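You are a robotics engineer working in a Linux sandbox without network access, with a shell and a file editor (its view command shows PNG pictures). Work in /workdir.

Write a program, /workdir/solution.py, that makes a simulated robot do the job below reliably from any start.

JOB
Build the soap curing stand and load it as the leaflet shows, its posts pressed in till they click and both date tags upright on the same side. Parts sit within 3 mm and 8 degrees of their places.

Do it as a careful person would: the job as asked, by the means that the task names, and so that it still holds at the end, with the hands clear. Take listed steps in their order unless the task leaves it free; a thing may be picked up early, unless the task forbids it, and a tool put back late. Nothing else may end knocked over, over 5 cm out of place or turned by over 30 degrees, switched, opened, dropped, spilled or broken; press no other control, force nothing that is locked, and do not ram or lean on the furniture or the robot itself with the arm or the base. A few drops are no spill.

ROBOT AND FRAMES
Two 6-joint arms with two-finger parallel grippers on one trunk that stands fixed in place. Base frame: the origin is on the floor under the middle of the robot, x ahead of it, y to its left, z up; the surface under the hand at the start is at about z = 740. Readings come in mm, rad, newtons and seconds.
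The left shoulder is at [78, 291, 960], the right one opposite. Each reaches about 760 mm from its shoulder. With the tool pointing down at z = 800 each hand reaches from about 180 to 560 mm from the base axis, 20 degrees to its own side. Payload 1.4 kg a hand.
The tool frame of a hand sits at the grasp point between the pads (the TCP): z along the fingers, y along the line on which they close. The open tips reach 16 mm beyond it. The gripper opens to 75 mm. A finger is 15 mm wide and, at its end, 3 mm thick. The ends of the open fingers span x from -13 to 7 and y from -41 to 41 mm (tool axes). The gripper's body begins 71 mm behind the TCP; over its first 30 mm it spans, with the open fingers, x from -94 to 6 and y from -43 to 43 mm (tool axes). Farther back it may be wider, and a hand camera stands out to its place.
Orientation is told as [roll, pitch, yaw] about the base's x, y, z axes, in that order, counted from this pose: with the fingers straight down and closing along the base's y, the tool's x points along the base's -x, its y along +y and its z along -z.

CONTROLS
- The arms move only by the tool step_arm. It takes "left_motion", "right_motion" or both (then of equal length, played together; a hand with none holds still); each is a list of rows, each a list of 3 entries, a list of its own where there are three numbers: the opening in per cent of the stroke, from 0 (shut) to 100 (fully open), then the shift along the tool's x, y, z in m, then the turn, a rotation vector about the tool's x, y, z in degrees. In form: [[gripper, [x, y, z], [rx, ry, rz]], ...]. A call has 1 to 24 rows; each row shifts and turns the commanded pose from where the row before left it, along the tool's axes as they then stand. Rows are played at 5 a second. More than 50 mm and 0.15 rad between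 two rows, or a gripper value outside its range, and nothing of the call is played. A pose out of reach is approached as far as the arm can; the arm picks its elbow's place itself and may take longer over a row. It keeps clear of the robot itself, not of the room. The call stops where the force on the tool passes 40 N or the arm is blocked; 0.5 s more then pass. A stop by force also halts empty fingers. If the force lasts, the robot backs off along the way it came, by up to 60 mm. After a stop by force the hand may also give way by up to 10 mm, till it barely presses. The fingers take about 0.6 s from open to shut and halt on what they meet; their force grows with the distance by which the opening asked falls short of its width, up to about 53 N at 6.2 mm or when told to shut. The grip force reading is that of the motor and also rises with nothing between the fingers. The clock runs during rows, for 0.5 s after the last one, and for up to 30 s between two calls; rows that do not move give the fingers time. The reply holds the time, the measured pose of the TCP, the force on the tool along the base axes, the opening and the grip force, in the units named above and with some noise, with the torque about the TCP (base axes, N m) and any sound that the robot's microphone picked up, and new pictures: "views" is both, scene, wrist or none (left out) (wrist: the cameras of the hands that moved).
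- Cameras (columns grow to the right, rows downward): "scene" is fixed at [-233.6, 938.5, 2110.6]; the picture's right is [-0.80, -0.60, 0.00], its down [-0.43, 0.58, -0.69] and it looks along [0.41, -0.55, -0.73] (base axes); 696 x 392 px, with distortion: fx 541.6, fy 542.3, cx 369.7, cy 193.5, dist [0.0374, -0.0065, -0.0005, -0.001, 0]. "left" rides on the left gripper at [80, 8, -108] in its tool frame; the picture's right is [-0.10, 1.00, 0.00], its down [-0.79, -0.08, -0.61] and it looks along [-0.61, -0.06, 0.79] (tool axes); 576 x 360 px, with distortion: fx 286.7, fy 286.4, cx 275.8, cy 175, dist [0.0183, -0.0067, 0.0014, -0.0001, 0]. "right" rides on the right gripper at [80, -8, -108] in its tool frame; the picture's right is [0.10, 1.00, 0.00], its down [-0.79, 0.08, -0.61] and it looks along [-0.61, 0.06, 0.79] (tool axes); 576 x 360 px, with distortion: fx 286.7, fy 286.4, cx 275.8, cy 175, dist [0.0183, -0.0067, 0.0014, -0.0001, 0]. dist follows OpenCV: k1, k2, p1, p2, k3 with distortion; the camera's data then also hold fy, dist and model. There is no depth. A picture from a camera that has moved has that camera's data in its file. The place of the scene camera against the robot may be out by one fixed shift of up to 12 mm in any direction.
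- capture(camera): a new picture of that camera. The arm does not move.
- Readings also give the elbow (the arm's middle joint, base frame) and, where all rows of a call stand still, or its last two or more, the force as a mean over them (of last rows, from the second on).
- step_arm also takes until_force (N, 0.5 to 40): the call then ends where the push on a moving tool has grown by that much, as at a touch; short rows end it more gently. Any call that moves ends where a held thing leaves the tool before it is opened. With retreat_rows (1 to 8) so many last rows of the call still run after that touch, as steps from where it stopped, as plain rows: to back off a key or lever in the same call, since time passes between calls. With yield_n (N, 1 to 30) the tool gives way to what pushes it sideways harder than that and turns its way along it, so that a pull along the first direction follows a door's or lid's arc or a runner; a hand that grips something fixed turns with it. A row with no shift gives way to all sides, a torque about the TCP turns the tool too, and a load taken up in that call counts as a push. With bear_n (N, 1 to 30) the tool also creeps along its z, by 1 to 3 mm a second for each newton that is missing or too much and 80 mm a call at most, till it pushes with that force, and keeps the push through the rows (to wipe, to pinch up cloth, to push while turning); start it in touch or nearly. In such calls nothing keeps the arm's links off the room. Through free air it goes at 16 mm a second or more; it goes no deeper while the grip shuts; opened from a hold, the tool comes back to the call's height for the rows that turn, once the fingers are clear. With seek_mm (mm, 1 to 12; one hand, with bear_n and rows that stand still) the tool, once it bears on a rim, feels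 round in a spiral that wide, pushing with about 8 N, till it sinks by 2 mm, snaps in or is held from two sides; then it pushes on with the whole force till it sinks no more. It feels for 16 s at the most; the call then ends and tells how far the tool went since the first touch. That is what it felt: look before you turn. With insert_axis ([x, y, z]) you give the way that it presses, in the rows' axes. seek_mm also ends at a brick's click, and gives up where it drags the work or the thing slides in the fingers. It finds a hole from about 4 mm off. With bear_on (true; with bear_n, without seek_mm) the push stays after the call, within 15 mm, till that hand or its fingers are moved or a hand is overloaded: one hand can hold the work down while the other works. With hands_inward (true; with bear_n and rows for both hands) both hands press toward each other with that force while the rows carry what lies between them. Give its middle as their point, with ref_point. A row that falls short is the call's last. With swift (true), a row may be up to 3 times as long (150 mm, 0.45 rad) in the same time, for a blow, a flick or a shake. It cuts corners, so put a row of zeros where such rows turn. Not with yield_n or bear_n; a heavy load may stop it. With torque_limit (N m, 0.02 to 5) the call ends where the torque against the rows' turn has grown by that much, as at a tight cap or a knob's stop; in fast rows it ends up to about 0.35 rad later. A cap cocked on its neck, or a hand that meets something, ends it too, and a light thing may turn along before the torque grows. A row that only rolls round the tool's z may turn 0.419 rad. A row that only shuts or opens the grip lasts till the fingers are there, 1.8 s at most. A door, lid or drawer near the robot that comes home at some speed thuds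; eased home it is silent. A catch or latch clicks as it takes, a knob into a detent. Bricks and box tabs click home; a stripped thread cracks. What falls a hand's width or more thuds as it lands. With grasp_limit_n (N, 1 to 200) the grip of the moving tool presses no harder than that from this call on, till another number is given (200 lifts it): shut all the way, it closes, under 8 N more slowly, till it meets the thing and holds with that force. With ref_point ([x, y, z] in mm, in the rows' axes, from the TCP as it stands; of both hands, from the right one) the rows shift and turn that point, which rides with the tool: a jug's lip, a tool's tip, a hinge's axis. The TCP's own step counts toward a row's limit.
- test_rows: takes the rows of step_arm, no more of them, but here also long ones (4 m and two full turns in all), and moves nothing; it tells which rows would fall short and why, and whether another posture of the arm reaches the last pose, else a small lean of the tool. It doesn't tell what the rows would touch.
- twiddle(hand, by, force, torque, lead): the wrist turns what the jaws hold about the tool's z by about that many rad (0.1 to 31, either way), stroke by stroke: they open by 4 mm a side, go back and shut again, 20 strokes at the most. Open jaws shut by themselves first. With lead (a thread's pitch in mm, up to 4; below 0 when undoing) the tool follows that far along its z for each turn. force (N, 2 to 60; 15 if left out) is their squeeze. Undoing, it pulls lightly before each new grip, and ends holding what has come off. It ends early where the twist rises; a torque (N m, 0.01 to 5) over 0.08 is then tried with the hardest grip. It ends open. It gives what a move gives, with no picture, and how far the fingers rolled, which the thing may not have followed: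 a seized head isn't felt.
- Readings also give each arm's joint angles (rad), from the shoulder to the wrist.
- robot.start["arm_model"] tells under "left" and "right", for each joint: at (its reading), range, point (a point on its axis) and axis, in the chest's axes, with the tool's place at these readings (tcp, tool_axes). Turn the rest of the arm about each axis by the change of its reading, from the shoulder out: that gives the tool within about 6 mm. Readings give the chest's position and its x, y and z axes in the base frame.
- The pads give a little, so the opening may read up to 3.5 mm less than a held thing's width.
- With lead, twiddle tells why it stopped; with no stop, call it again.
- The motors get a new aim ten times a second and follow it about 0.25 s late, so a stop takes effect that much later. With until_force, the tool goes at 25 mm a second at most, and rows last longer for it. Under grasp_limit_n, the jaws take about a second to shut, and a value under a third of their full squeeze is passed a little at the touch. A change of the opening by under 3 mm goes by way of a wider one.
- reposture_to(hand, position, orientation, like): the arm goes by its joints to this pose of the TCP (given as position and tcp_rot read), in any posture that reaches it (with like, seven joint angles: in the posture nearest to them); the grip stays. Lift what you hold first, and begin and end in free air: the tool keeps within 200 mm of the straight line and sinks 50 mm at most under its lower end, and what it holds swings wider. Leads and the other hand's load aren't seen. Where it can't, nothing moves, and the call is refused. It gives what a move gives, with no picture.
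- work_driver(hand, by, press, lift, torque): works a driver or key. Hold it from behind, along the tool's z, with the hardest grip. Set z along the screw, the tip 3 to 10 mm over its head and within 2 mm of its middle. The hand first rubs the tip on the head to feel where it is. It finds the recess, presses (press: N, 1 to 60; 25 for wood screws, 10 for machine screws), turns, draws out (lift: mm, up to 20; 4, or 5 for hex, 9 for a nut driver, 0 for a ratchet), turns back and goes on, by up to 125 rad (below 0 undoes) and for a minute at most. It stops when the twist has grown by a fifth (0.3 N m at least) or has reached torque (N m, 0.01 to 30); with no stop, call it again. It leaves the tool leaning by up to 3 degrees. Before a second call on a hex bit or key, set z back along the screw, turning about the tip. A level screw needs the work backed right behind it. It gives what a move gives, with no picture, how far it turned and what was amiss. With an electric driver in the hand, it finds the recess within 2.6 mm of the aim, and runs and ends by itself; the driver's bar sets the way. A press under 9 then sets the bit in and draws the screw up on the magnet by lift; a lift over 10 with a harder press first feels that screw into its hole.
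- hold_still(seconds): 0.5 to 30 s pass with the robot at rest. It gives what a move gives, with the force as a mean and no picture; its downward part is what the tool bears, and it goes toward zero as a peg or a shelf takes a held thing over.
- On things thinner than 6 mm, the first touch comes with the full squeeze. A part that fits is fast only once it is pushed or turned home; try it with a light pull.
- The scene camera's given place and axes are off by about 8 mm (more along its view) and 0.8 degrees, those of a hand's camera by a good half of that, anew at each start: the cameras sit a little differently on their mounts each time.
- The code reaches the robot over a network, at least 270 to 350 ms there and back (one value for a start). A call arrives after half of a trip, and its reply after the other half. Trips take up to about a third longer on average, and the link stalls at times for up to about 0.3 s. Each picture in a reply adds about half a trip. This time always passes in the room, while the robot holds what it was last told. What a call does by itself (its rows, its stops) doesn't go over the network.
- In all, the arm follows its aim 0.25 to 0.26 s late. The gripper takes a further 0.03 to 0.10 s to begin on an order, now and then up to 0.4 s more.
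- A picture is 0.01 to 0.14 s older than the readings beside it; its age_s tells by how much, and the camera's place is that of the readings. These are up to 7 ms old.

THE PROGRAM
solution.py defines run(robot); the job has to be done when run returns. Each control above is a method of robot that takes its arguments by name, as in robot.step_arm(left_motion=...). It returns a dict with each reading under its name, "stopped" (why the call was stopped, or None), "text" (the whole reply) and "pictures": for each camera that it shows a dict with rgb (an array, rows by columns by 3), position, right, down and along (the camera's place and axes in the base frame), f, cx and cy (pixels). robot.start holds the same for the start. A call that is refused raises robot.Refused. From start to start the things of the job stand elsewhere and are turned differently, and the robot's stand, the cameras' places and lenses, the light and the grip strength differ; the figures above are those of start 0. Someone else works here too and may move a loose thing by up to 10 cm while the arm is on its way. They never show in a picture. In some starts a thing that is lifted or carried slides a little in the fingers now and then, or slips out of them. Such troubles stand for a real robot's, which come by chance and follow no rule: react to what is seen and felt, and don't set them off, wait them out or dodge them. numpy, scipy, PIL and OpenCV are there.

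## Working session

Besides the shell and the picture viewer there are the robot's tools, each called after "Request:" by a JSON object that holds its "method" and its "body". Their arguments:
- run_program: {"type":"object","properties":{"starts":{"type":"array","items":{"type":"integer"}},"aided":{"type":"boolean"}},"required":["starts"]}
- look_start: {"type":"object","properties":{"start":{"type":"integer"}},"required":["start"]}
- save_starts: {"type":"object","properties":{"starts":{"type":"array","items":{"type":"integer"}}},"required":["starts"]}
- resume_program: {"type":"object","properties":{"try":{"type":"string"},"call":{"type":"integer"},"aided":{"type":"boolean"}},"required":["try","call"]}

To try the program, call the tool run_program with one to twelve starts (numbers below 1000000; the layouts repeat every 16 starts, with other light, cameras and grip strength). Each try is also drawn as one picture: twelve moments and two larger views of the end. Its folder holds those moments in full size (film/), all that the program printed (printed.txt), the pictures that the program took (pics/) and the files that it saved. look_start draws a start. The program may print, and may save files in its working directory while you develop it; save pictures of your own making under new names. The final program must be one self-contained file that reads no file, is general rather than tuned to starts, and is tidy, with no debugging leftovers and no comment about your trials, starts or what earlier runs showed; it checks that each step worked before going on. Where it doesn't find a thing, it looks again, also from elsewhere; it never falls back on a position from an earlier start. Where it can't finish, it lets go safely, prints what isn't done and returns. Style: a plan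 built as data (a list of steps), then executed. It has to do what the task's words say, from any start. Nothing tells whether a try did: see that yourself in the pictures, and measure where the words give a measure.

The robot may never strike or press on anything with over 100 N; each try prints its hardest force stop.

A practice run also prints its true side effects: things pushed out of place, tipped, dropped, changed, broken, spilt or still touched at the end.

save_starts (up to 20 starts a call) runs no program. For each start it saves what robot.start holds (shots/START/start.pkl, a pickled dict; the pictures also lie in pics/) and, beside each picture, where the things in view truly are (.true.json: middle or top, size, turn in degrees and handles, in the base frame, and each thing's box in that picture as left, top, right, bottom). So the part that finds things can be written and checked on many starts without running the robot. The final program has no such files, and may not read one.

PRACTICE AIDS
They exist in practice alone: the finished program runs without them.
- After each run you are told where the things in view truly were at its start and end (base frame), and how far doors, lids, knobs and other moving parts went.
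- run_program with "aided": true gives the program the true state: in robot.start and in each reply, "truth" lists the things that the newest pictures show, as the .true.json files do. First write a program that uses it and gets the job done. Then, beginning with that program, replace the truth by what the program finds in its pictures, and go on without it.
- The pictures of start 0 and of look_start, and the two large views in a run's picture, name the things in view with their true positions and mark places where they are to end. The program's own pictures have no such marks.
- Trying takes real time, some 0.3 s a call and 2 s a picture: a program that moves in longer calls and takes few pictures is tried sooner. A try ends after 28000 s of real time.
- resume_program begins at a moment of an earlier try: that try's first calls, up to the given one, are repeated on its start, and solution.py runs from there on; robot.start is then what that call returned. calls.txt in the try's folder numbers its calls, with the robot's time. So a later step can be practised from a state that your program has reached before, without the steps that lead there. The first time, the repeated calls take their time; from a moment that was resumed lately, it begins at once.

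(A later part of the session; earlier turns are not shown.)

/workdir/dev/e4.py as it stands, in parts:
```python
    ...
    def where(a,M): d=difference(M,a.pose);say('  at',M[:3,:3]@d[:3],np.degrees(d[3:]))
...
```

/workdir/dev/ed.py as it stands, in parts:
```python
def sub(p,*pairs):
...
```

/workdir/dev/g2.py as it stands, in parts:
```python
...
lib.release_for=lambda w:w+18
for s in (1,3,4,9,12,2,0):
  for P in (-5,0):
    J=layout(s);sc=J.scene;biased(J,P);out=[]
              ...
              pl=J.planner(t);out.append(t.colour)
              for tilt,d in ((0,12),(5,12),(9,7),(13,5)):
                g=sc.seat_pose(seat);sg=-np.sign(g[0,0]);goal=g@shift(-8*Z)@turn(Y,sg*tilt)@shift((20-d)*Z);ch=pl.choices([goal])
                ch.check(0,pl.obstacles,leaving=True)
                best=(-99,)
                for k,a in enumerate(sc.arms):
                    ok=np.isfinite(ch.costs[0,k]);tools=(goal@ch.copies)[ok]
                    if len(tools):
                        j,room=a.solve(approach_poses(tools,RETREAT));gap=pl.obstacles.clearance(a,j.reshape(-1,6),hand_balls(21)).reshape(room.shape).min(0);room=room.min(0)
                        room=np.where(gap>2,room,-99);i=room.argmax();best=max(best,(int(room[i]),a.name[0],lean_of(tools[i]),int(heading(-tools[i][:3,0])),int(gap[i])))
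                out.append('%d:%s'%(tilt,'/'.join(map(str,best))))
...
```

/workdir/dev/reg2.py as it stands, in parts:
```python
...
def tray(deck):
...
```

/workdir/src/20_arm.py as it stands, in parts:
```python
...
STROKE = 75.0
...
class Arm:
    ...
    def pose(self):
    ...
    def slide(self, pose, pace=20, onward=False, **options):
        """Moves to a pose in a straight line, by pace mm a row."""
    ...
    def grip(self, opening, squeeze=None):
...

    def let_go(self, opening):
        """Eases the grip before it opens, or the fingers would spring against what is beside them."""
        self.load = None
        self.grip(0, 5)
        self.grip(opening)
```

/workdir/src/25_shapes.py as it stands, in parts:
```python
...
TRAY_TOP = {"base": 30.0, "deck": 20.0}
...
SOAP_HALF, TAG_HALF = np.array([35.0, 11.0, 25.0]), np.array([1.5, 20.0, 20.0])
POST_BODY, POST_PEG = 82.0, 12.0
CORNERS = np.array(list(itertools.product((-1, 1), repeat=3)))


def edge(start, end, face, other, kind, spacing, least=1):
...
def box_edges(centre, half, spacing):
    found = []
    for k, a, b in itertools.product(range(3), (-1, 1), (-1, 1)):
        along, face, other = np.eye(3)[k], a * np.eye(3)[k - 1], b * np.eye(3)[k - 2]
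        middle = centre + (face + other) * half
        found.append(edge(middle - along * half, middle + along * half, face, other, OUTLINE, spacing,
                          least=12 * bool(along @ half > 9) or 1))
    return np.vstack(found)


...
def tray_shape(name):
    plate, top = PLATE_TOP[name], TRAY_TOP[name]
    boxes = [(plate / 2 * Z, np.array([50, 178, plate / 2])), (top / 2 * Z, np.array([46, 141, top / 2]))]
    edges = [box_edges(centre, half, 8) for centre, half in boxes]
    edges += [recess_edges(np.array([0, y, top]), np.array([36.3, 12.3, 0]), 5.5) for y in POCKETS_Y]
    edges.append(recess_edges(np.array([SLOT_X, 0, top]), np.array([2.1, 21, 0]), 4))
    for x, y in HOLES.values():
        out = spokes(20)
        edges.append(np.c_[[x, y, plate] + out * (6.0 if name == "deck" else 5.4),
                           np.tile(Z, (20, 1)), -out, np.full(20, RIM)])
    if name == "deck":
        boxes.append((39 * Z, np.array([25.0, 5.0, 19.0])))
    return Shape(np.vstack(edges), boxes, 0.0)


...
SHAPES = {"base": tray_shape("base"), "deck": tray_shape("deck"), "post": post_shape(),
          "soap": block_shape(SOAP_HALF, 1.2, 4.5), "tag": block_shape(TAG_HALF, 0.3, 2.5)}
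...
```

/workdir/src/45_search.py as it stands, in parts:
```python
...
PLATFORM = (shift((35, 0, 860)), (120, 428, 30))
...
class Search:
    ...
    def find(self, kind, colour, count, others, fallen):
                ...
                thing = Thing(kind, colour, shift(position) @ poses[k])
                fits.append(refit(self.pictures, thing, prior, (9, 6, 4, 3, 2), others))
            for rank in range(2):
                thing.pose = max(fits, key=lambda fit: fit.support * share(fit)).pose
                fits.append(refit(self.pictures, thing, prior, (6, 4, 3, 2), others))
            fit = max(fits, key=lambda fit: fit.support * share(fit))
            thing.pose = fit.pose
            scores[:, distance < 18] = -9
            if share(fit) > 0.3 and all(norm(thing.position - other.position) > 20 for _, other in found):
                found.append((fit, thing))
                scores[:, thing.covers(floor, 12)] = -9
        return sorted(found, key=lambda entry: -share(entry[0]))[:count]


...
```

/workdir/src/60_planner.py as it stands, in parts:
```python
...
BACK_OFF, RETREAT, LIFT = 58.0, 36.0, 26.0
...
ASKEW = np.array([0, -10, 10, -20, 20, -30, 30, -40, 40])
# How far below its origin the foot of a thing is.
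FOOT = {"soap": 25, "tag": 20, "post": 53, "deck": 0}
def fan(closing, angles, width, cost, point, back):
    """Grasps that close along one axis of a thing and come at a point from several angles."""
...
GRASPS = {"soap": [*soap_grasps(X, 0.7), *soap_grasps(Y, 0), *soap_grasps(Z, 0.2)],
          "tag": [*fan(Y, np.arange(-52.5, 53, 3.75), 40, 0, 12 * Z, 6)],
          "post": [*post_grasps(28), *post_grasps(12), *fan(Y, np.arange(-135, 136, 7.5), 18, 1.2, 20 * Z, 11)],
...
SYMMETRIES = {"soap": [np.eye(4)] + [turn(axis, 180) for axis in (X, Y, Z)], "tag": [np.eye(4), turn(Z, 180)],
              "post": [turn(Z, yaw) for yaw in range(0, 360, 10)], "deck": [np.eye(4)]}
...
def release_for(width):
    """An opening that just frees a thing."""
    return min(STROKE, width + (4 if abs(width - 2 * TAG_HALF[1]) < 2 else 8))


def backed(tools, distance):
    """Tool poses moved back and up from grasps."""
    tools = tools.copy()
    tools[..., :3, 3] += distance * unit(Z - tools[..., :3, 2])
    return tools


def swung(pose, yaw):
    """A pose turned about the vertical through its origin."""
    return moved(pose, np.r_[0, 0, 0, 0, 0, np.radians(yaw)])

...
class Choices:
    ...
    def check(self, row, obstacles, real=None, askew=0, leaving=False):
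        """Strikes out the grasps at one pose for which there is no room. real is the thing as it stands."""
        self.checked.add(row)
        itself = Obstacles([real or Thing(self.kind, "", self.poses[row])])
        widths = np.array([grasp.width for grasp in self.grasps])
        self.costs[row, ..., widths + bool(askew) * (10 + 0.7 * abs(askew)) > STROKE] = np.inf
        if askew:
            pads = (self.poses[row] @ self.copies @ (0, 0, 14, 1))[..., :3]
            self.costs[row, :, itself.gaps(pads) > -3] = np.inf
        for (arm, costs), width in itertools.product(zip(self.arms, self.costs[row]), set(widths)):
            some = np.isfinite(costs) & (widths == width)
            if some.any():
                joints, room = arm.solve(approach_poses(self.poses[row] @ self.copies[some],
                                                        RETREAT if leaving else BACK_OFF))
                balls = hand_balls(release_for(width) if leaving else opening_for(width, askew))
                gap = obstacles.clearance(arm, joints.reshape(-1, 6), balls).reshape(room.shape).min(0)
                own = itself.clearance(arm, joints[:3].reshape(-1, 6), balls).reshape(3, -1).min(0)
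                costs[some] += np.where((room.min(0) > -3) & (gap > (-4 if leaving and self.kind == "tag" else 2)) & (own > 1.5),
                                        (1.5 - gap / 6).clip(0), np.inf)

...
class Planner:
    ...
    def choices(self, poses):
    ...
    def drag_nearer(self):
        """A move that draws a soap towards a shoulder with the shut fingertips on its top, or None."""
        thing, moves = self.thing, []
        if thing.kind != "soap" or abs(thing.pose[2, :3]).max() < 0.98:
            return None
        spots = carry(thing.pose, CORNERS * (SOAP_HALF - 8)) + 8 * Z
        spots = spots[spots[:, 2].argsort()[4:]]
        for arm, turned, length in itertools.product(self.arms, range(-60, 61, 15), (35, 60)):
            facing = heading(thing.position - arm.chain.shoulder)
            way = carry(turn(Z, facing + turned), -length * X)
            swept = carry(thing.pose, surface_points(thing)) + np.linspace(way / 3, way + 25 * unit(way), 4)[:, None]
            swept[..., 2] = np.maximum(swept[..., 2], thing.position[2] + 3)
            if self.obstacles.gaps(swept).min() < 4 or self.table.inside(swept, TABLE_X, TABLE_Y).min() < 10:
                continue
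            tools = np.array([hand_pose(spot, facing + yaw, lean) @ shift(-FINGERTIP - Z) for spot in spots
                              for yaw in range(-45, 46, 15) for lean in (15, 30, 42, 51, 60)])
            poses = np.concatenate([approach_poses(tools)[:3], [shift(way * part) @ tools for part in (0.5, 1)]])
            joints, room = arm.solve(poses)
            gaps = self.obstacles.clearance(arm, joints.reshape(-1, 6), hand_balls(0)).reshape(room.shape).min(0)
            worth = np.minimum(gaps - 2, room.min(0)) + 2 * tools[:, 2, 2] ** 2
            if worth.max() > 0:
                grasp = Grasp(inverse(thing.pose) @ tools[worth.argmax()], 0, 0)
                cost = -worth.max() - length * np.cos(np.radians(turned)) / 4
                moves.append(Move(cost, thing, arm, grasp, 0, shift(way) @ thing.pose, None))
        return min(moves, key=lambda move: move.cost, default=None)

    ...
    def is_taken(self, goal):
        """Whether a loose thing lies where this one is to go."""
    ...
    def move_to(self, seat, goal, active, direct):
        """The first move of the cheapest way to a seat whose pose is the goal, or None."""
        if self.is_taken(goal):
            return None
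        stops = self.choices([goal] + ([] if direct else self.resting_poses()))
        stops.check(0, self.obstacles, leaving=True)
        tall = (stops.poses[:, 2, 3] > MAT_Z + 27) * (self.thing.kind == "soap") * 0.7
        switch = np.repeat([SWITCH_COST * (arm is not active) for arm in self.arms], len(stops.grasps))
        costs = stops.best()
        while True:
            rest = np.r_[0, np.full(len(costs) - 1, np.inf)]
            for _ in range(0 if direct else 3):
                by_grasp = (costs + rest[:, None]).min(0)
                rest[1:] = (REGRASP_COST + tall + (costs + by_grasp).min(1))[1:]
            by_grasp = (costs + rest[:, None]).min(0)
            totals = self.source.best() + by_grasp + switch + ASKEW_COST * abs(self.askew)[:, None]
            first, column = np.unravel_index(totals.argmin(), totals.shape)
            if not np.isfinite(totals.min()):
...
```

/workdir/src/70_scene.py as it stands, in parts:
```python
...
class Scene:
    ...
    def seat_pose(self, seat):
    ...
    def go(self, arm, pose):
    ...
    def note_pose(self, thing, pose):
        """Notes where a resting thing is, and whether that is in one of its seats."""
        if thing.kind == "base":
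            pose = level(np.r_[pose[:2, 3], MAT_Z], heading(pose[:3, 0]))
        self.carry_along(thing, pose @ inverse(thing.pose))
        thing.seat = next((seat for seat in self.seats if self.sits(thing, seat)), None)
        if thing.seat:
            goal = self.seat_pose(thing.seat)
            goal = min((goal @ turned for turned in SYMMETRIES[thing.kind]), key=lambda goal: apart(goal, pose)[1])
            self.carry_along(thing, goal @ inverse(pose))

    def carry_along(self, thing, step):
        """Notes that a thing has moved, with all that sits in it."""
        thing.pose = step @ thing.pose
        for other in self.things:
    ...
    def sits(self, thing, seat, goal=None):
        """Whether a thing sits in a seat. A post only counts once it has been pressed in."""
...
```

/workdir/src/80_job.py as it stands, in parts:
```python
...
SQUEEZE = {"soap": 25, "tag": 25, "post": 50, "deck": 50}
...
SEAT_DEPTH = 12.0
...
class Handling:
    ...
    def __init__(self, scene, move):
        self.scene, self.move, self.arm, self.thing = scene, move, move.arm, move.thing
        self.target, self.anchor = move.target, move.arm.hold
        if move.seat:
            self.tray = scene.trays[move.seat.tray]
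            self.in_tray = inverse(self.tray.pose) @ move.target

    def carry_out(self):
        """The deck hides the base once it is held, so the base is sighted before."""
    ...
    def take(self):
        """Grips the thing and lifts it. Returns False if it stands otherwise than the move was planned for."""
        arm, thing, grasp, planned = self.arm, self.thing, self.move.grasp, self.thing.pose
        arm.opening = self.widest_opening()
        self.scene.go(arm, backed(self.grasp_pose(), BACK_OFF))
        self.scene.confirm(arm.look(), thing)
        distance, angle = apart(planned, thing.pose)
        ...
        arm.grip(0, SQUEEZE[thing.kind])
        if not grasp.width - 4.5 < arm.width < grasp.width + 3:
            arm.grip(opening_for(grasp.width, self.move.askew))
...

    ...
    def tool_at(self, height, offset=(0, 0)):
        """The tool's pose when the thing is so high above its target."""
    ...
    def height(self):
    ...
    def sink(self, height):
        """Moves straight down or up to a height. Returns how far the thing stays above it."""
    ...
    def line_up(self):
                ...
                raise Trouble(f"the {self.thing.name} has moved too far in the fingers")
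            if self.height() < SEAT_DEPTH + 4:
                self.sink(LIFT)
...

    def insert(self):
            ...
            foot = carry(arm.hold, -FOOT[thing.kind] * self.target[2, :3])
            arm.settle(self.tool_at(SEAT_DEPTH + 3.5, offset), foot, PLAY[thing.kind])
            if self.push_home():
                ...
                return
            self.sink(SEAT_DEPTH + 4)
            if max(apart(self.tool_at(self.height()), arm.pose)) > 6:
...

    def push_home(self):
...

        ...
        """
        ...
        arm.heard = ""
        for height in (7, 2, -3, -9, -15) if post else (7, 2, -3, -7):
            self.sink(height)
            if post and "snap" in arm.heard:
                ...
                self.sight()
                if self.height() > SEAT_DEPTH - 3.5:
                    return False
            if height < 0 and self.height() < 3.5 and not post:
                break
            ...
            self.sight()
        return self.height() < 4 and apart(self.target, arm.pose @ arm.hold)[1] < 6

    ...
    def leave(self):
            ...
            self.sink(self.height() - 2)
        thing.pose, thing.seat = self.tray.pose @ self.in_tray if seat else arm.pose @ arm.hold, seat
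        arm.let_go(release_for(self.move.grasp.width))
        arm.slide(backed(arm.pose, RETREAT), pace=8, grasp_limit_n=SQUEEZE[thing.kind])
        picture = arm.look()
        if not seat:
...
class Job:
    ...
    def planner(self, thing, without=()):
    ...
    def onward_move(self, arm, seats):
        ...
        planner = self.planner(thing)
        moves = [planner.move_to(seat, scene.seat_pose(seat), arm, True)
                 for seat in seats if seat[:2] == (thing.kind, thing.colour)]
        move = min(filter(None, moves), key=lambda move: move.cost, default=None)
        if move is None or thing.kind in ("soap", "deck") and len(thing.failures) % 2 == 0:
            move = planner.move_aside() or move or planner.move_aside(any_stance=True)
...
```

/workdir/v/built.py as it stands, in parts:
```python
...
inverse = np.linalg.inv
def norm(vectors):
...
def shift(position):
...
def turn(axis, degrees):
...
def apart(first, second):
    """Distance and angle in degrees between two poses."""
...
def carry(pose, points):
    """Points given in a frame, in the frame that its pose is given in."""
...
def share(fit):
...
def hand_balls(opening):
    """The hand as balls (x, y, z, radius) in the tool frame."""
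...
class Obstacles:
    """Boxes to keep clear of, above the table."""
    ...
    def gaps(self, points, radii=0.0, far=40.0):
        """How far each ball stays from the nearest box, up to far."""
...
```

View /workdir/v/a.png

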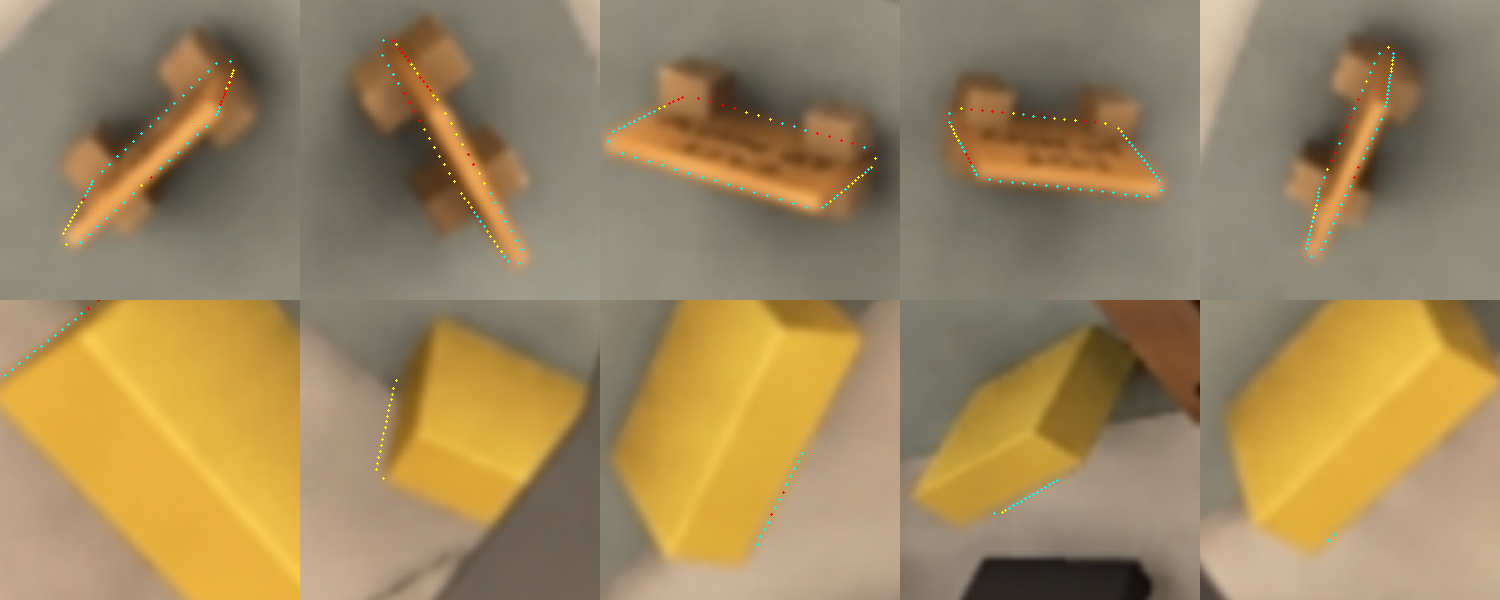

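```bash
cd /workdir/dev; cat > e.py <<'E'
from ed import *
sub('src/20_arm.py','''
    def let_go(self, opening):
        """Eases the grip before it opens, or the fingers would spring against what is beside them."""
        self.load = None
        self.grip(0, 5)
        self.grip(opening)
''','')
sub('src/25_shapes.py','least=12 * bool(along @ half > 9) or 1))','least=12 if along @ half > 9 else 3))',
'boxes.append((39 * Z, np.array([25.0, 5.0, 19.0])))','boxes.append((39 * Z, HANDLE_HALF))',
'POST_BODY, POST_PEG = 82.0, 12.0\n','''POST_BODY, POST_PEG = 82.0, 12.0
# The deck's handle without its ends, which a finger may brush.
HANDLE_HALF = np.array([20.0, 5.0, 19.0])
''')
sub('src/45_search.py','''            if share(fit) > 0.3 and all(norm(thing.position - other.position) > 20 for _, other in found):
''','''            solid = [other for other in others if other.kind not in TRAY_TOP] + [other for _, other in found]
            core = carry(thing.pose, CORNERS * SHAPES[kind].boxes[0][1] / 2)
            if share(fit) > 0.3 and fit.samples > 60 and Obstacles(solid, [PLATFORM]).gaps(core).min() > 0:
''')
sub('src/60_planner.py','''"tag": [*fan(Y, np.arange(-52.5, 53, 3.75), 40, 0, 12 * Z, 6)],''','''"tag": [grasp for y in (-12, -6, 0, 6, 12) for grasp in fan(X, range(-45, 46, 5), 3, 0, 12 * Z + y * Y, 8)],''',
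'''    """An opening that just frees a thing."""
    return min(STROKE, width + (4 if abs(width - 2 * TAG_HALF[1]) < 2 else 8))
''','''    """An opening that just frees a thing."""
    return min(STROKE, width + (5 if width < 6 else 8))


def entries(kind, goal):
    """The poses in which a thing may be let go in its seat, and what they cost.

    A tag may be left leaning in the top of its slot, from where it drops home.
    """
    if kind != "tag":
        return [(goal, 0)]
    return [(goal @ shift(-10 * Z) @ turn(Y, side * tilt) @ shift((10 + rise) * Z), cost)
            for tilt, rise, cost in TAG_TILTS for side in {1, -1 if tilt else 1}]
''',
'''# How far below its origin''','''# Degrees by which a tag leans in its slot, how far it then stays above its place, and the cost.
TAG_TILTS = ((0, 0, 0), (4.5, 0, 0.3), (9, 5, 1.0), (12, 6.5, 2.0))
# The fingers pass the opening that is asked by so much when they let go.
OVERSHOOT = 7.0
# How far below its origin''',
'hand_balls(release_for(width) if leaving else','hand_balls(release_for(width) + OVERSHOOT if leaving else',
'''                costs[some] += np.where((room.min(0) > -3) & (gap > (-4 if leaving and self.kind == "tag" else 2)) & (own > 1.5),
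                                        (1.5 - gap / 6).clip(0), np.inf)''','''                costs[some] += np.where((room.min(0) > -3) & (gap > 2) & (own > 1.5), (1.5 - gap / 6).clip(0), np.inf)''',
'''        if self.is_taken(goal):
            return None
        stops = self.choices([goal]''','''        if self.is_taken(goal):
            return None
        moves = [(self.move_into(seat, pose, active, direct), cost) for pose, cost in entries(seat.kind, goal)]
        return cheapest(move._replace(cost=move.cost + cost) for move, cost in moves if move)

    def move_into(self, seat, goal, active, direct):
        """The same for one pose in the seat. Stops on the way are checked only once they are chosen."""
        stops = self.choices([goal]''',
'''        return min(moves, key=lambda move: move.cost, default=None)''','''        return cheapest(moves)''',
'''def backed(tools''','''def cheapest(moves):
    return min(filter(None, moves), key=lambda move: move.cost, default=None)


def backed(tools''')
sub('src/80_job.py','''        moves = [planner.move_to(seat, scene.seat_pose(seat), arm, True)
                 for seat in seats if seat[:2] == (thing.kind, thing.colour)]
        move = min(filter(None, moves), key=lambda move: move.cost, default=None)
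''','''        move = cheapest(planner.move_to(seat, scene.seat_pose(seat), arm, True)
                        for seat in seats if seat[:2] == (thing.kind, thing.colour))
''',
'''        self.target, self.anchor = move.target, move.arm.hold
''','''        self.target, self.anchor, self.depth = move.target, move.arm.hold, SEAT_DEPTH
''',
'''            self.in_tray = inverse(self.tray.pose) @ move.target
''','''            self.in_tray = inverse(self.tray.pose) @ move.target
            self.depth -= self.in_tray[2, 3] - move.seat.offset[2]
''',
'if not grasp.width - 4.5 < arm.width','if not max(0.8, grasp.width - 4.5) < arm.width',
'if self.height() < SEAT_DEPTH + 4:','if self.height() < self.depth + 4:',
'self.tool_at(SEAT_DEPTH + 3.5, offset)','self.tool_at(self.depth + 3.5, offset)',
'self.sink(SEAT_DEPTH + 4)','self.sink(self.depth + 4)',
'''        for height in (7, 2, -3, -9, -15) if post else (7, 2, -3, -7):
            self.sink(height)''','''        for height in self.depth - np.array((5, 10, 15, 21, 27) if post else (5, 10, 15, 19)):
            self.sink(height)''',
'if self.height() > SEAT_DEPTH - 3.5:','if self.height() > 0.7 * self.depth:',
'if height < 0 and self.height() < 3.5 and not post:','if height < 0 and self.height() < 0.3 * self.depth and not post:',
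'return self.height() < 4 and','return self.height() < 1 + self.depth / 4 and',
'''        thing.pose, thing.seat = self.tray.pose @ self.in_tray if seat else arm.pose @ arm.hold, seat
        arm.let_go(release_for(self.move.grasp.width))
        arm.slide(backed(arm.pose, RETREAT), pace=8, grasp_limit_n=SQUEEZE[thing.kind])
''','''        thing.pose, thing.seat, arm.load = arm.pose @ arm.hold, seat, None
        if seat:
            self.scene.snap(thing, seat)
            self.target = self.target @ inverse(self.in_tray) @ inverse(self.tray.pose) @ thing.pose
            self.in_tray = inverse(self.tray.pose) @ thing.pose
        arm.grip(release_for(self.move.grasp.width))
        arm.slide(backed(arm.pose, RETREAT), pace=8)
''')
sub('src/70_scene.py','''        thing.seat = next((seat for seat in self.seats if self.sits(thing, seat)), None)
        if thing.seat:
            goal = self.seat_pose(thing.seat)
            goal = min((goal @ turned for turned in SYMMETRIES[thing.kind]), key=lambda goal: apart(goal, pose)[1])
            self.carry_along(thing, goal @ inverse(pose))
''','''        thing.seat = next((seat for seat in self.seats if self.sits(thing, seat)), None)
        if thing.seat:
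            self.snap(thing, thing.seat)

    def snap(self, thing, seat):
        """Notes that a thing which is about in a seat has just the seat's pose."""
        goals = [self.seat_pose(seat) @ turned for turned in SYMMETRIES[thing.kind]]
        self.carry_along(thing, min(goals, key=lambda goal: apart(goal, thing.pose)[1]) @ inverse(thing.pose))
''')
E
python e.py; for P in -5 0; do P=$P SHOW=tag timeout 280 python t9.py 1 3 4 9 2 7 | sed -E 's/\[(honey|rose|clay|charc|post|deck)[^]]*\][^]]*\]//g' & done; wait
```

```text
1 moves 21 cpu 27   [blue t r[ 398 -372] w3 l25>25 a0  c2.7]   [orange r[ 398 -282] w3 l40>40 a0  c3.2]
3 moves 20 cpu 39 [blue t r[ 348 -422] w3 l29>29 a0  c3.5]    
   STUCK orange tag [ 348. -332.  766.]

4 moves 21 cpu 26   [blue t r[ 398 -472] w3 l25>25 a0  c1.8]    [orange r[ 398 -382] w3 l25>25 a0  c2.0]
9 moves 26 cpu 34       [blue t r[ 398 -422] w3 l29>29 a0  c1.8]    [orange r[ 398 -332] w3 l29>29 a0  c2.5]
2 moves 22 cpu 49    [blue t r[ 348 -572] w3 l10>10 a0  c0.9]   [orange r[ 348 -482] w3 l14>14 a0  c1.3]
7 moves 20 cpu 61 [blue t r[ 298 -472] w3 l10>10 a0  c1.3]  [orange r[ 298 -382] w3 l14>14 a0  c1.3]
1 moves 20 cpu 35   [blue t r[ 398 -372] w3 l29>29 a0  c1.7]  [orange r[ 398 -282] w3 l29>29 a0  c2.4]
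3 moves 19 cpu 44 [blue t r[ 348 -422] w3 l25>25 a0  c2.6]  
   STUCK orange tag [ 348. -332.  766.]

4 moves 20 cpu 27  [blue t r[ 398 -472] w3 l25>25 a0  c1.5]   [orange r[ 398 -382] w3 l25>25 a0  c1.7]
9 moves 23 cpu 42     [blue t r[ 398 -422] w3 l25>25 a0  c1.4]   [orange r[ 398 -332] w3 l25>25 a0  c2.4]
2 moves 21 cpu 57    [blue t r[ 348 -572] w3 l10>10 a0  c0.9]  [orange r[ 348 -482] w3 l14>14 a0  c1.3]
```

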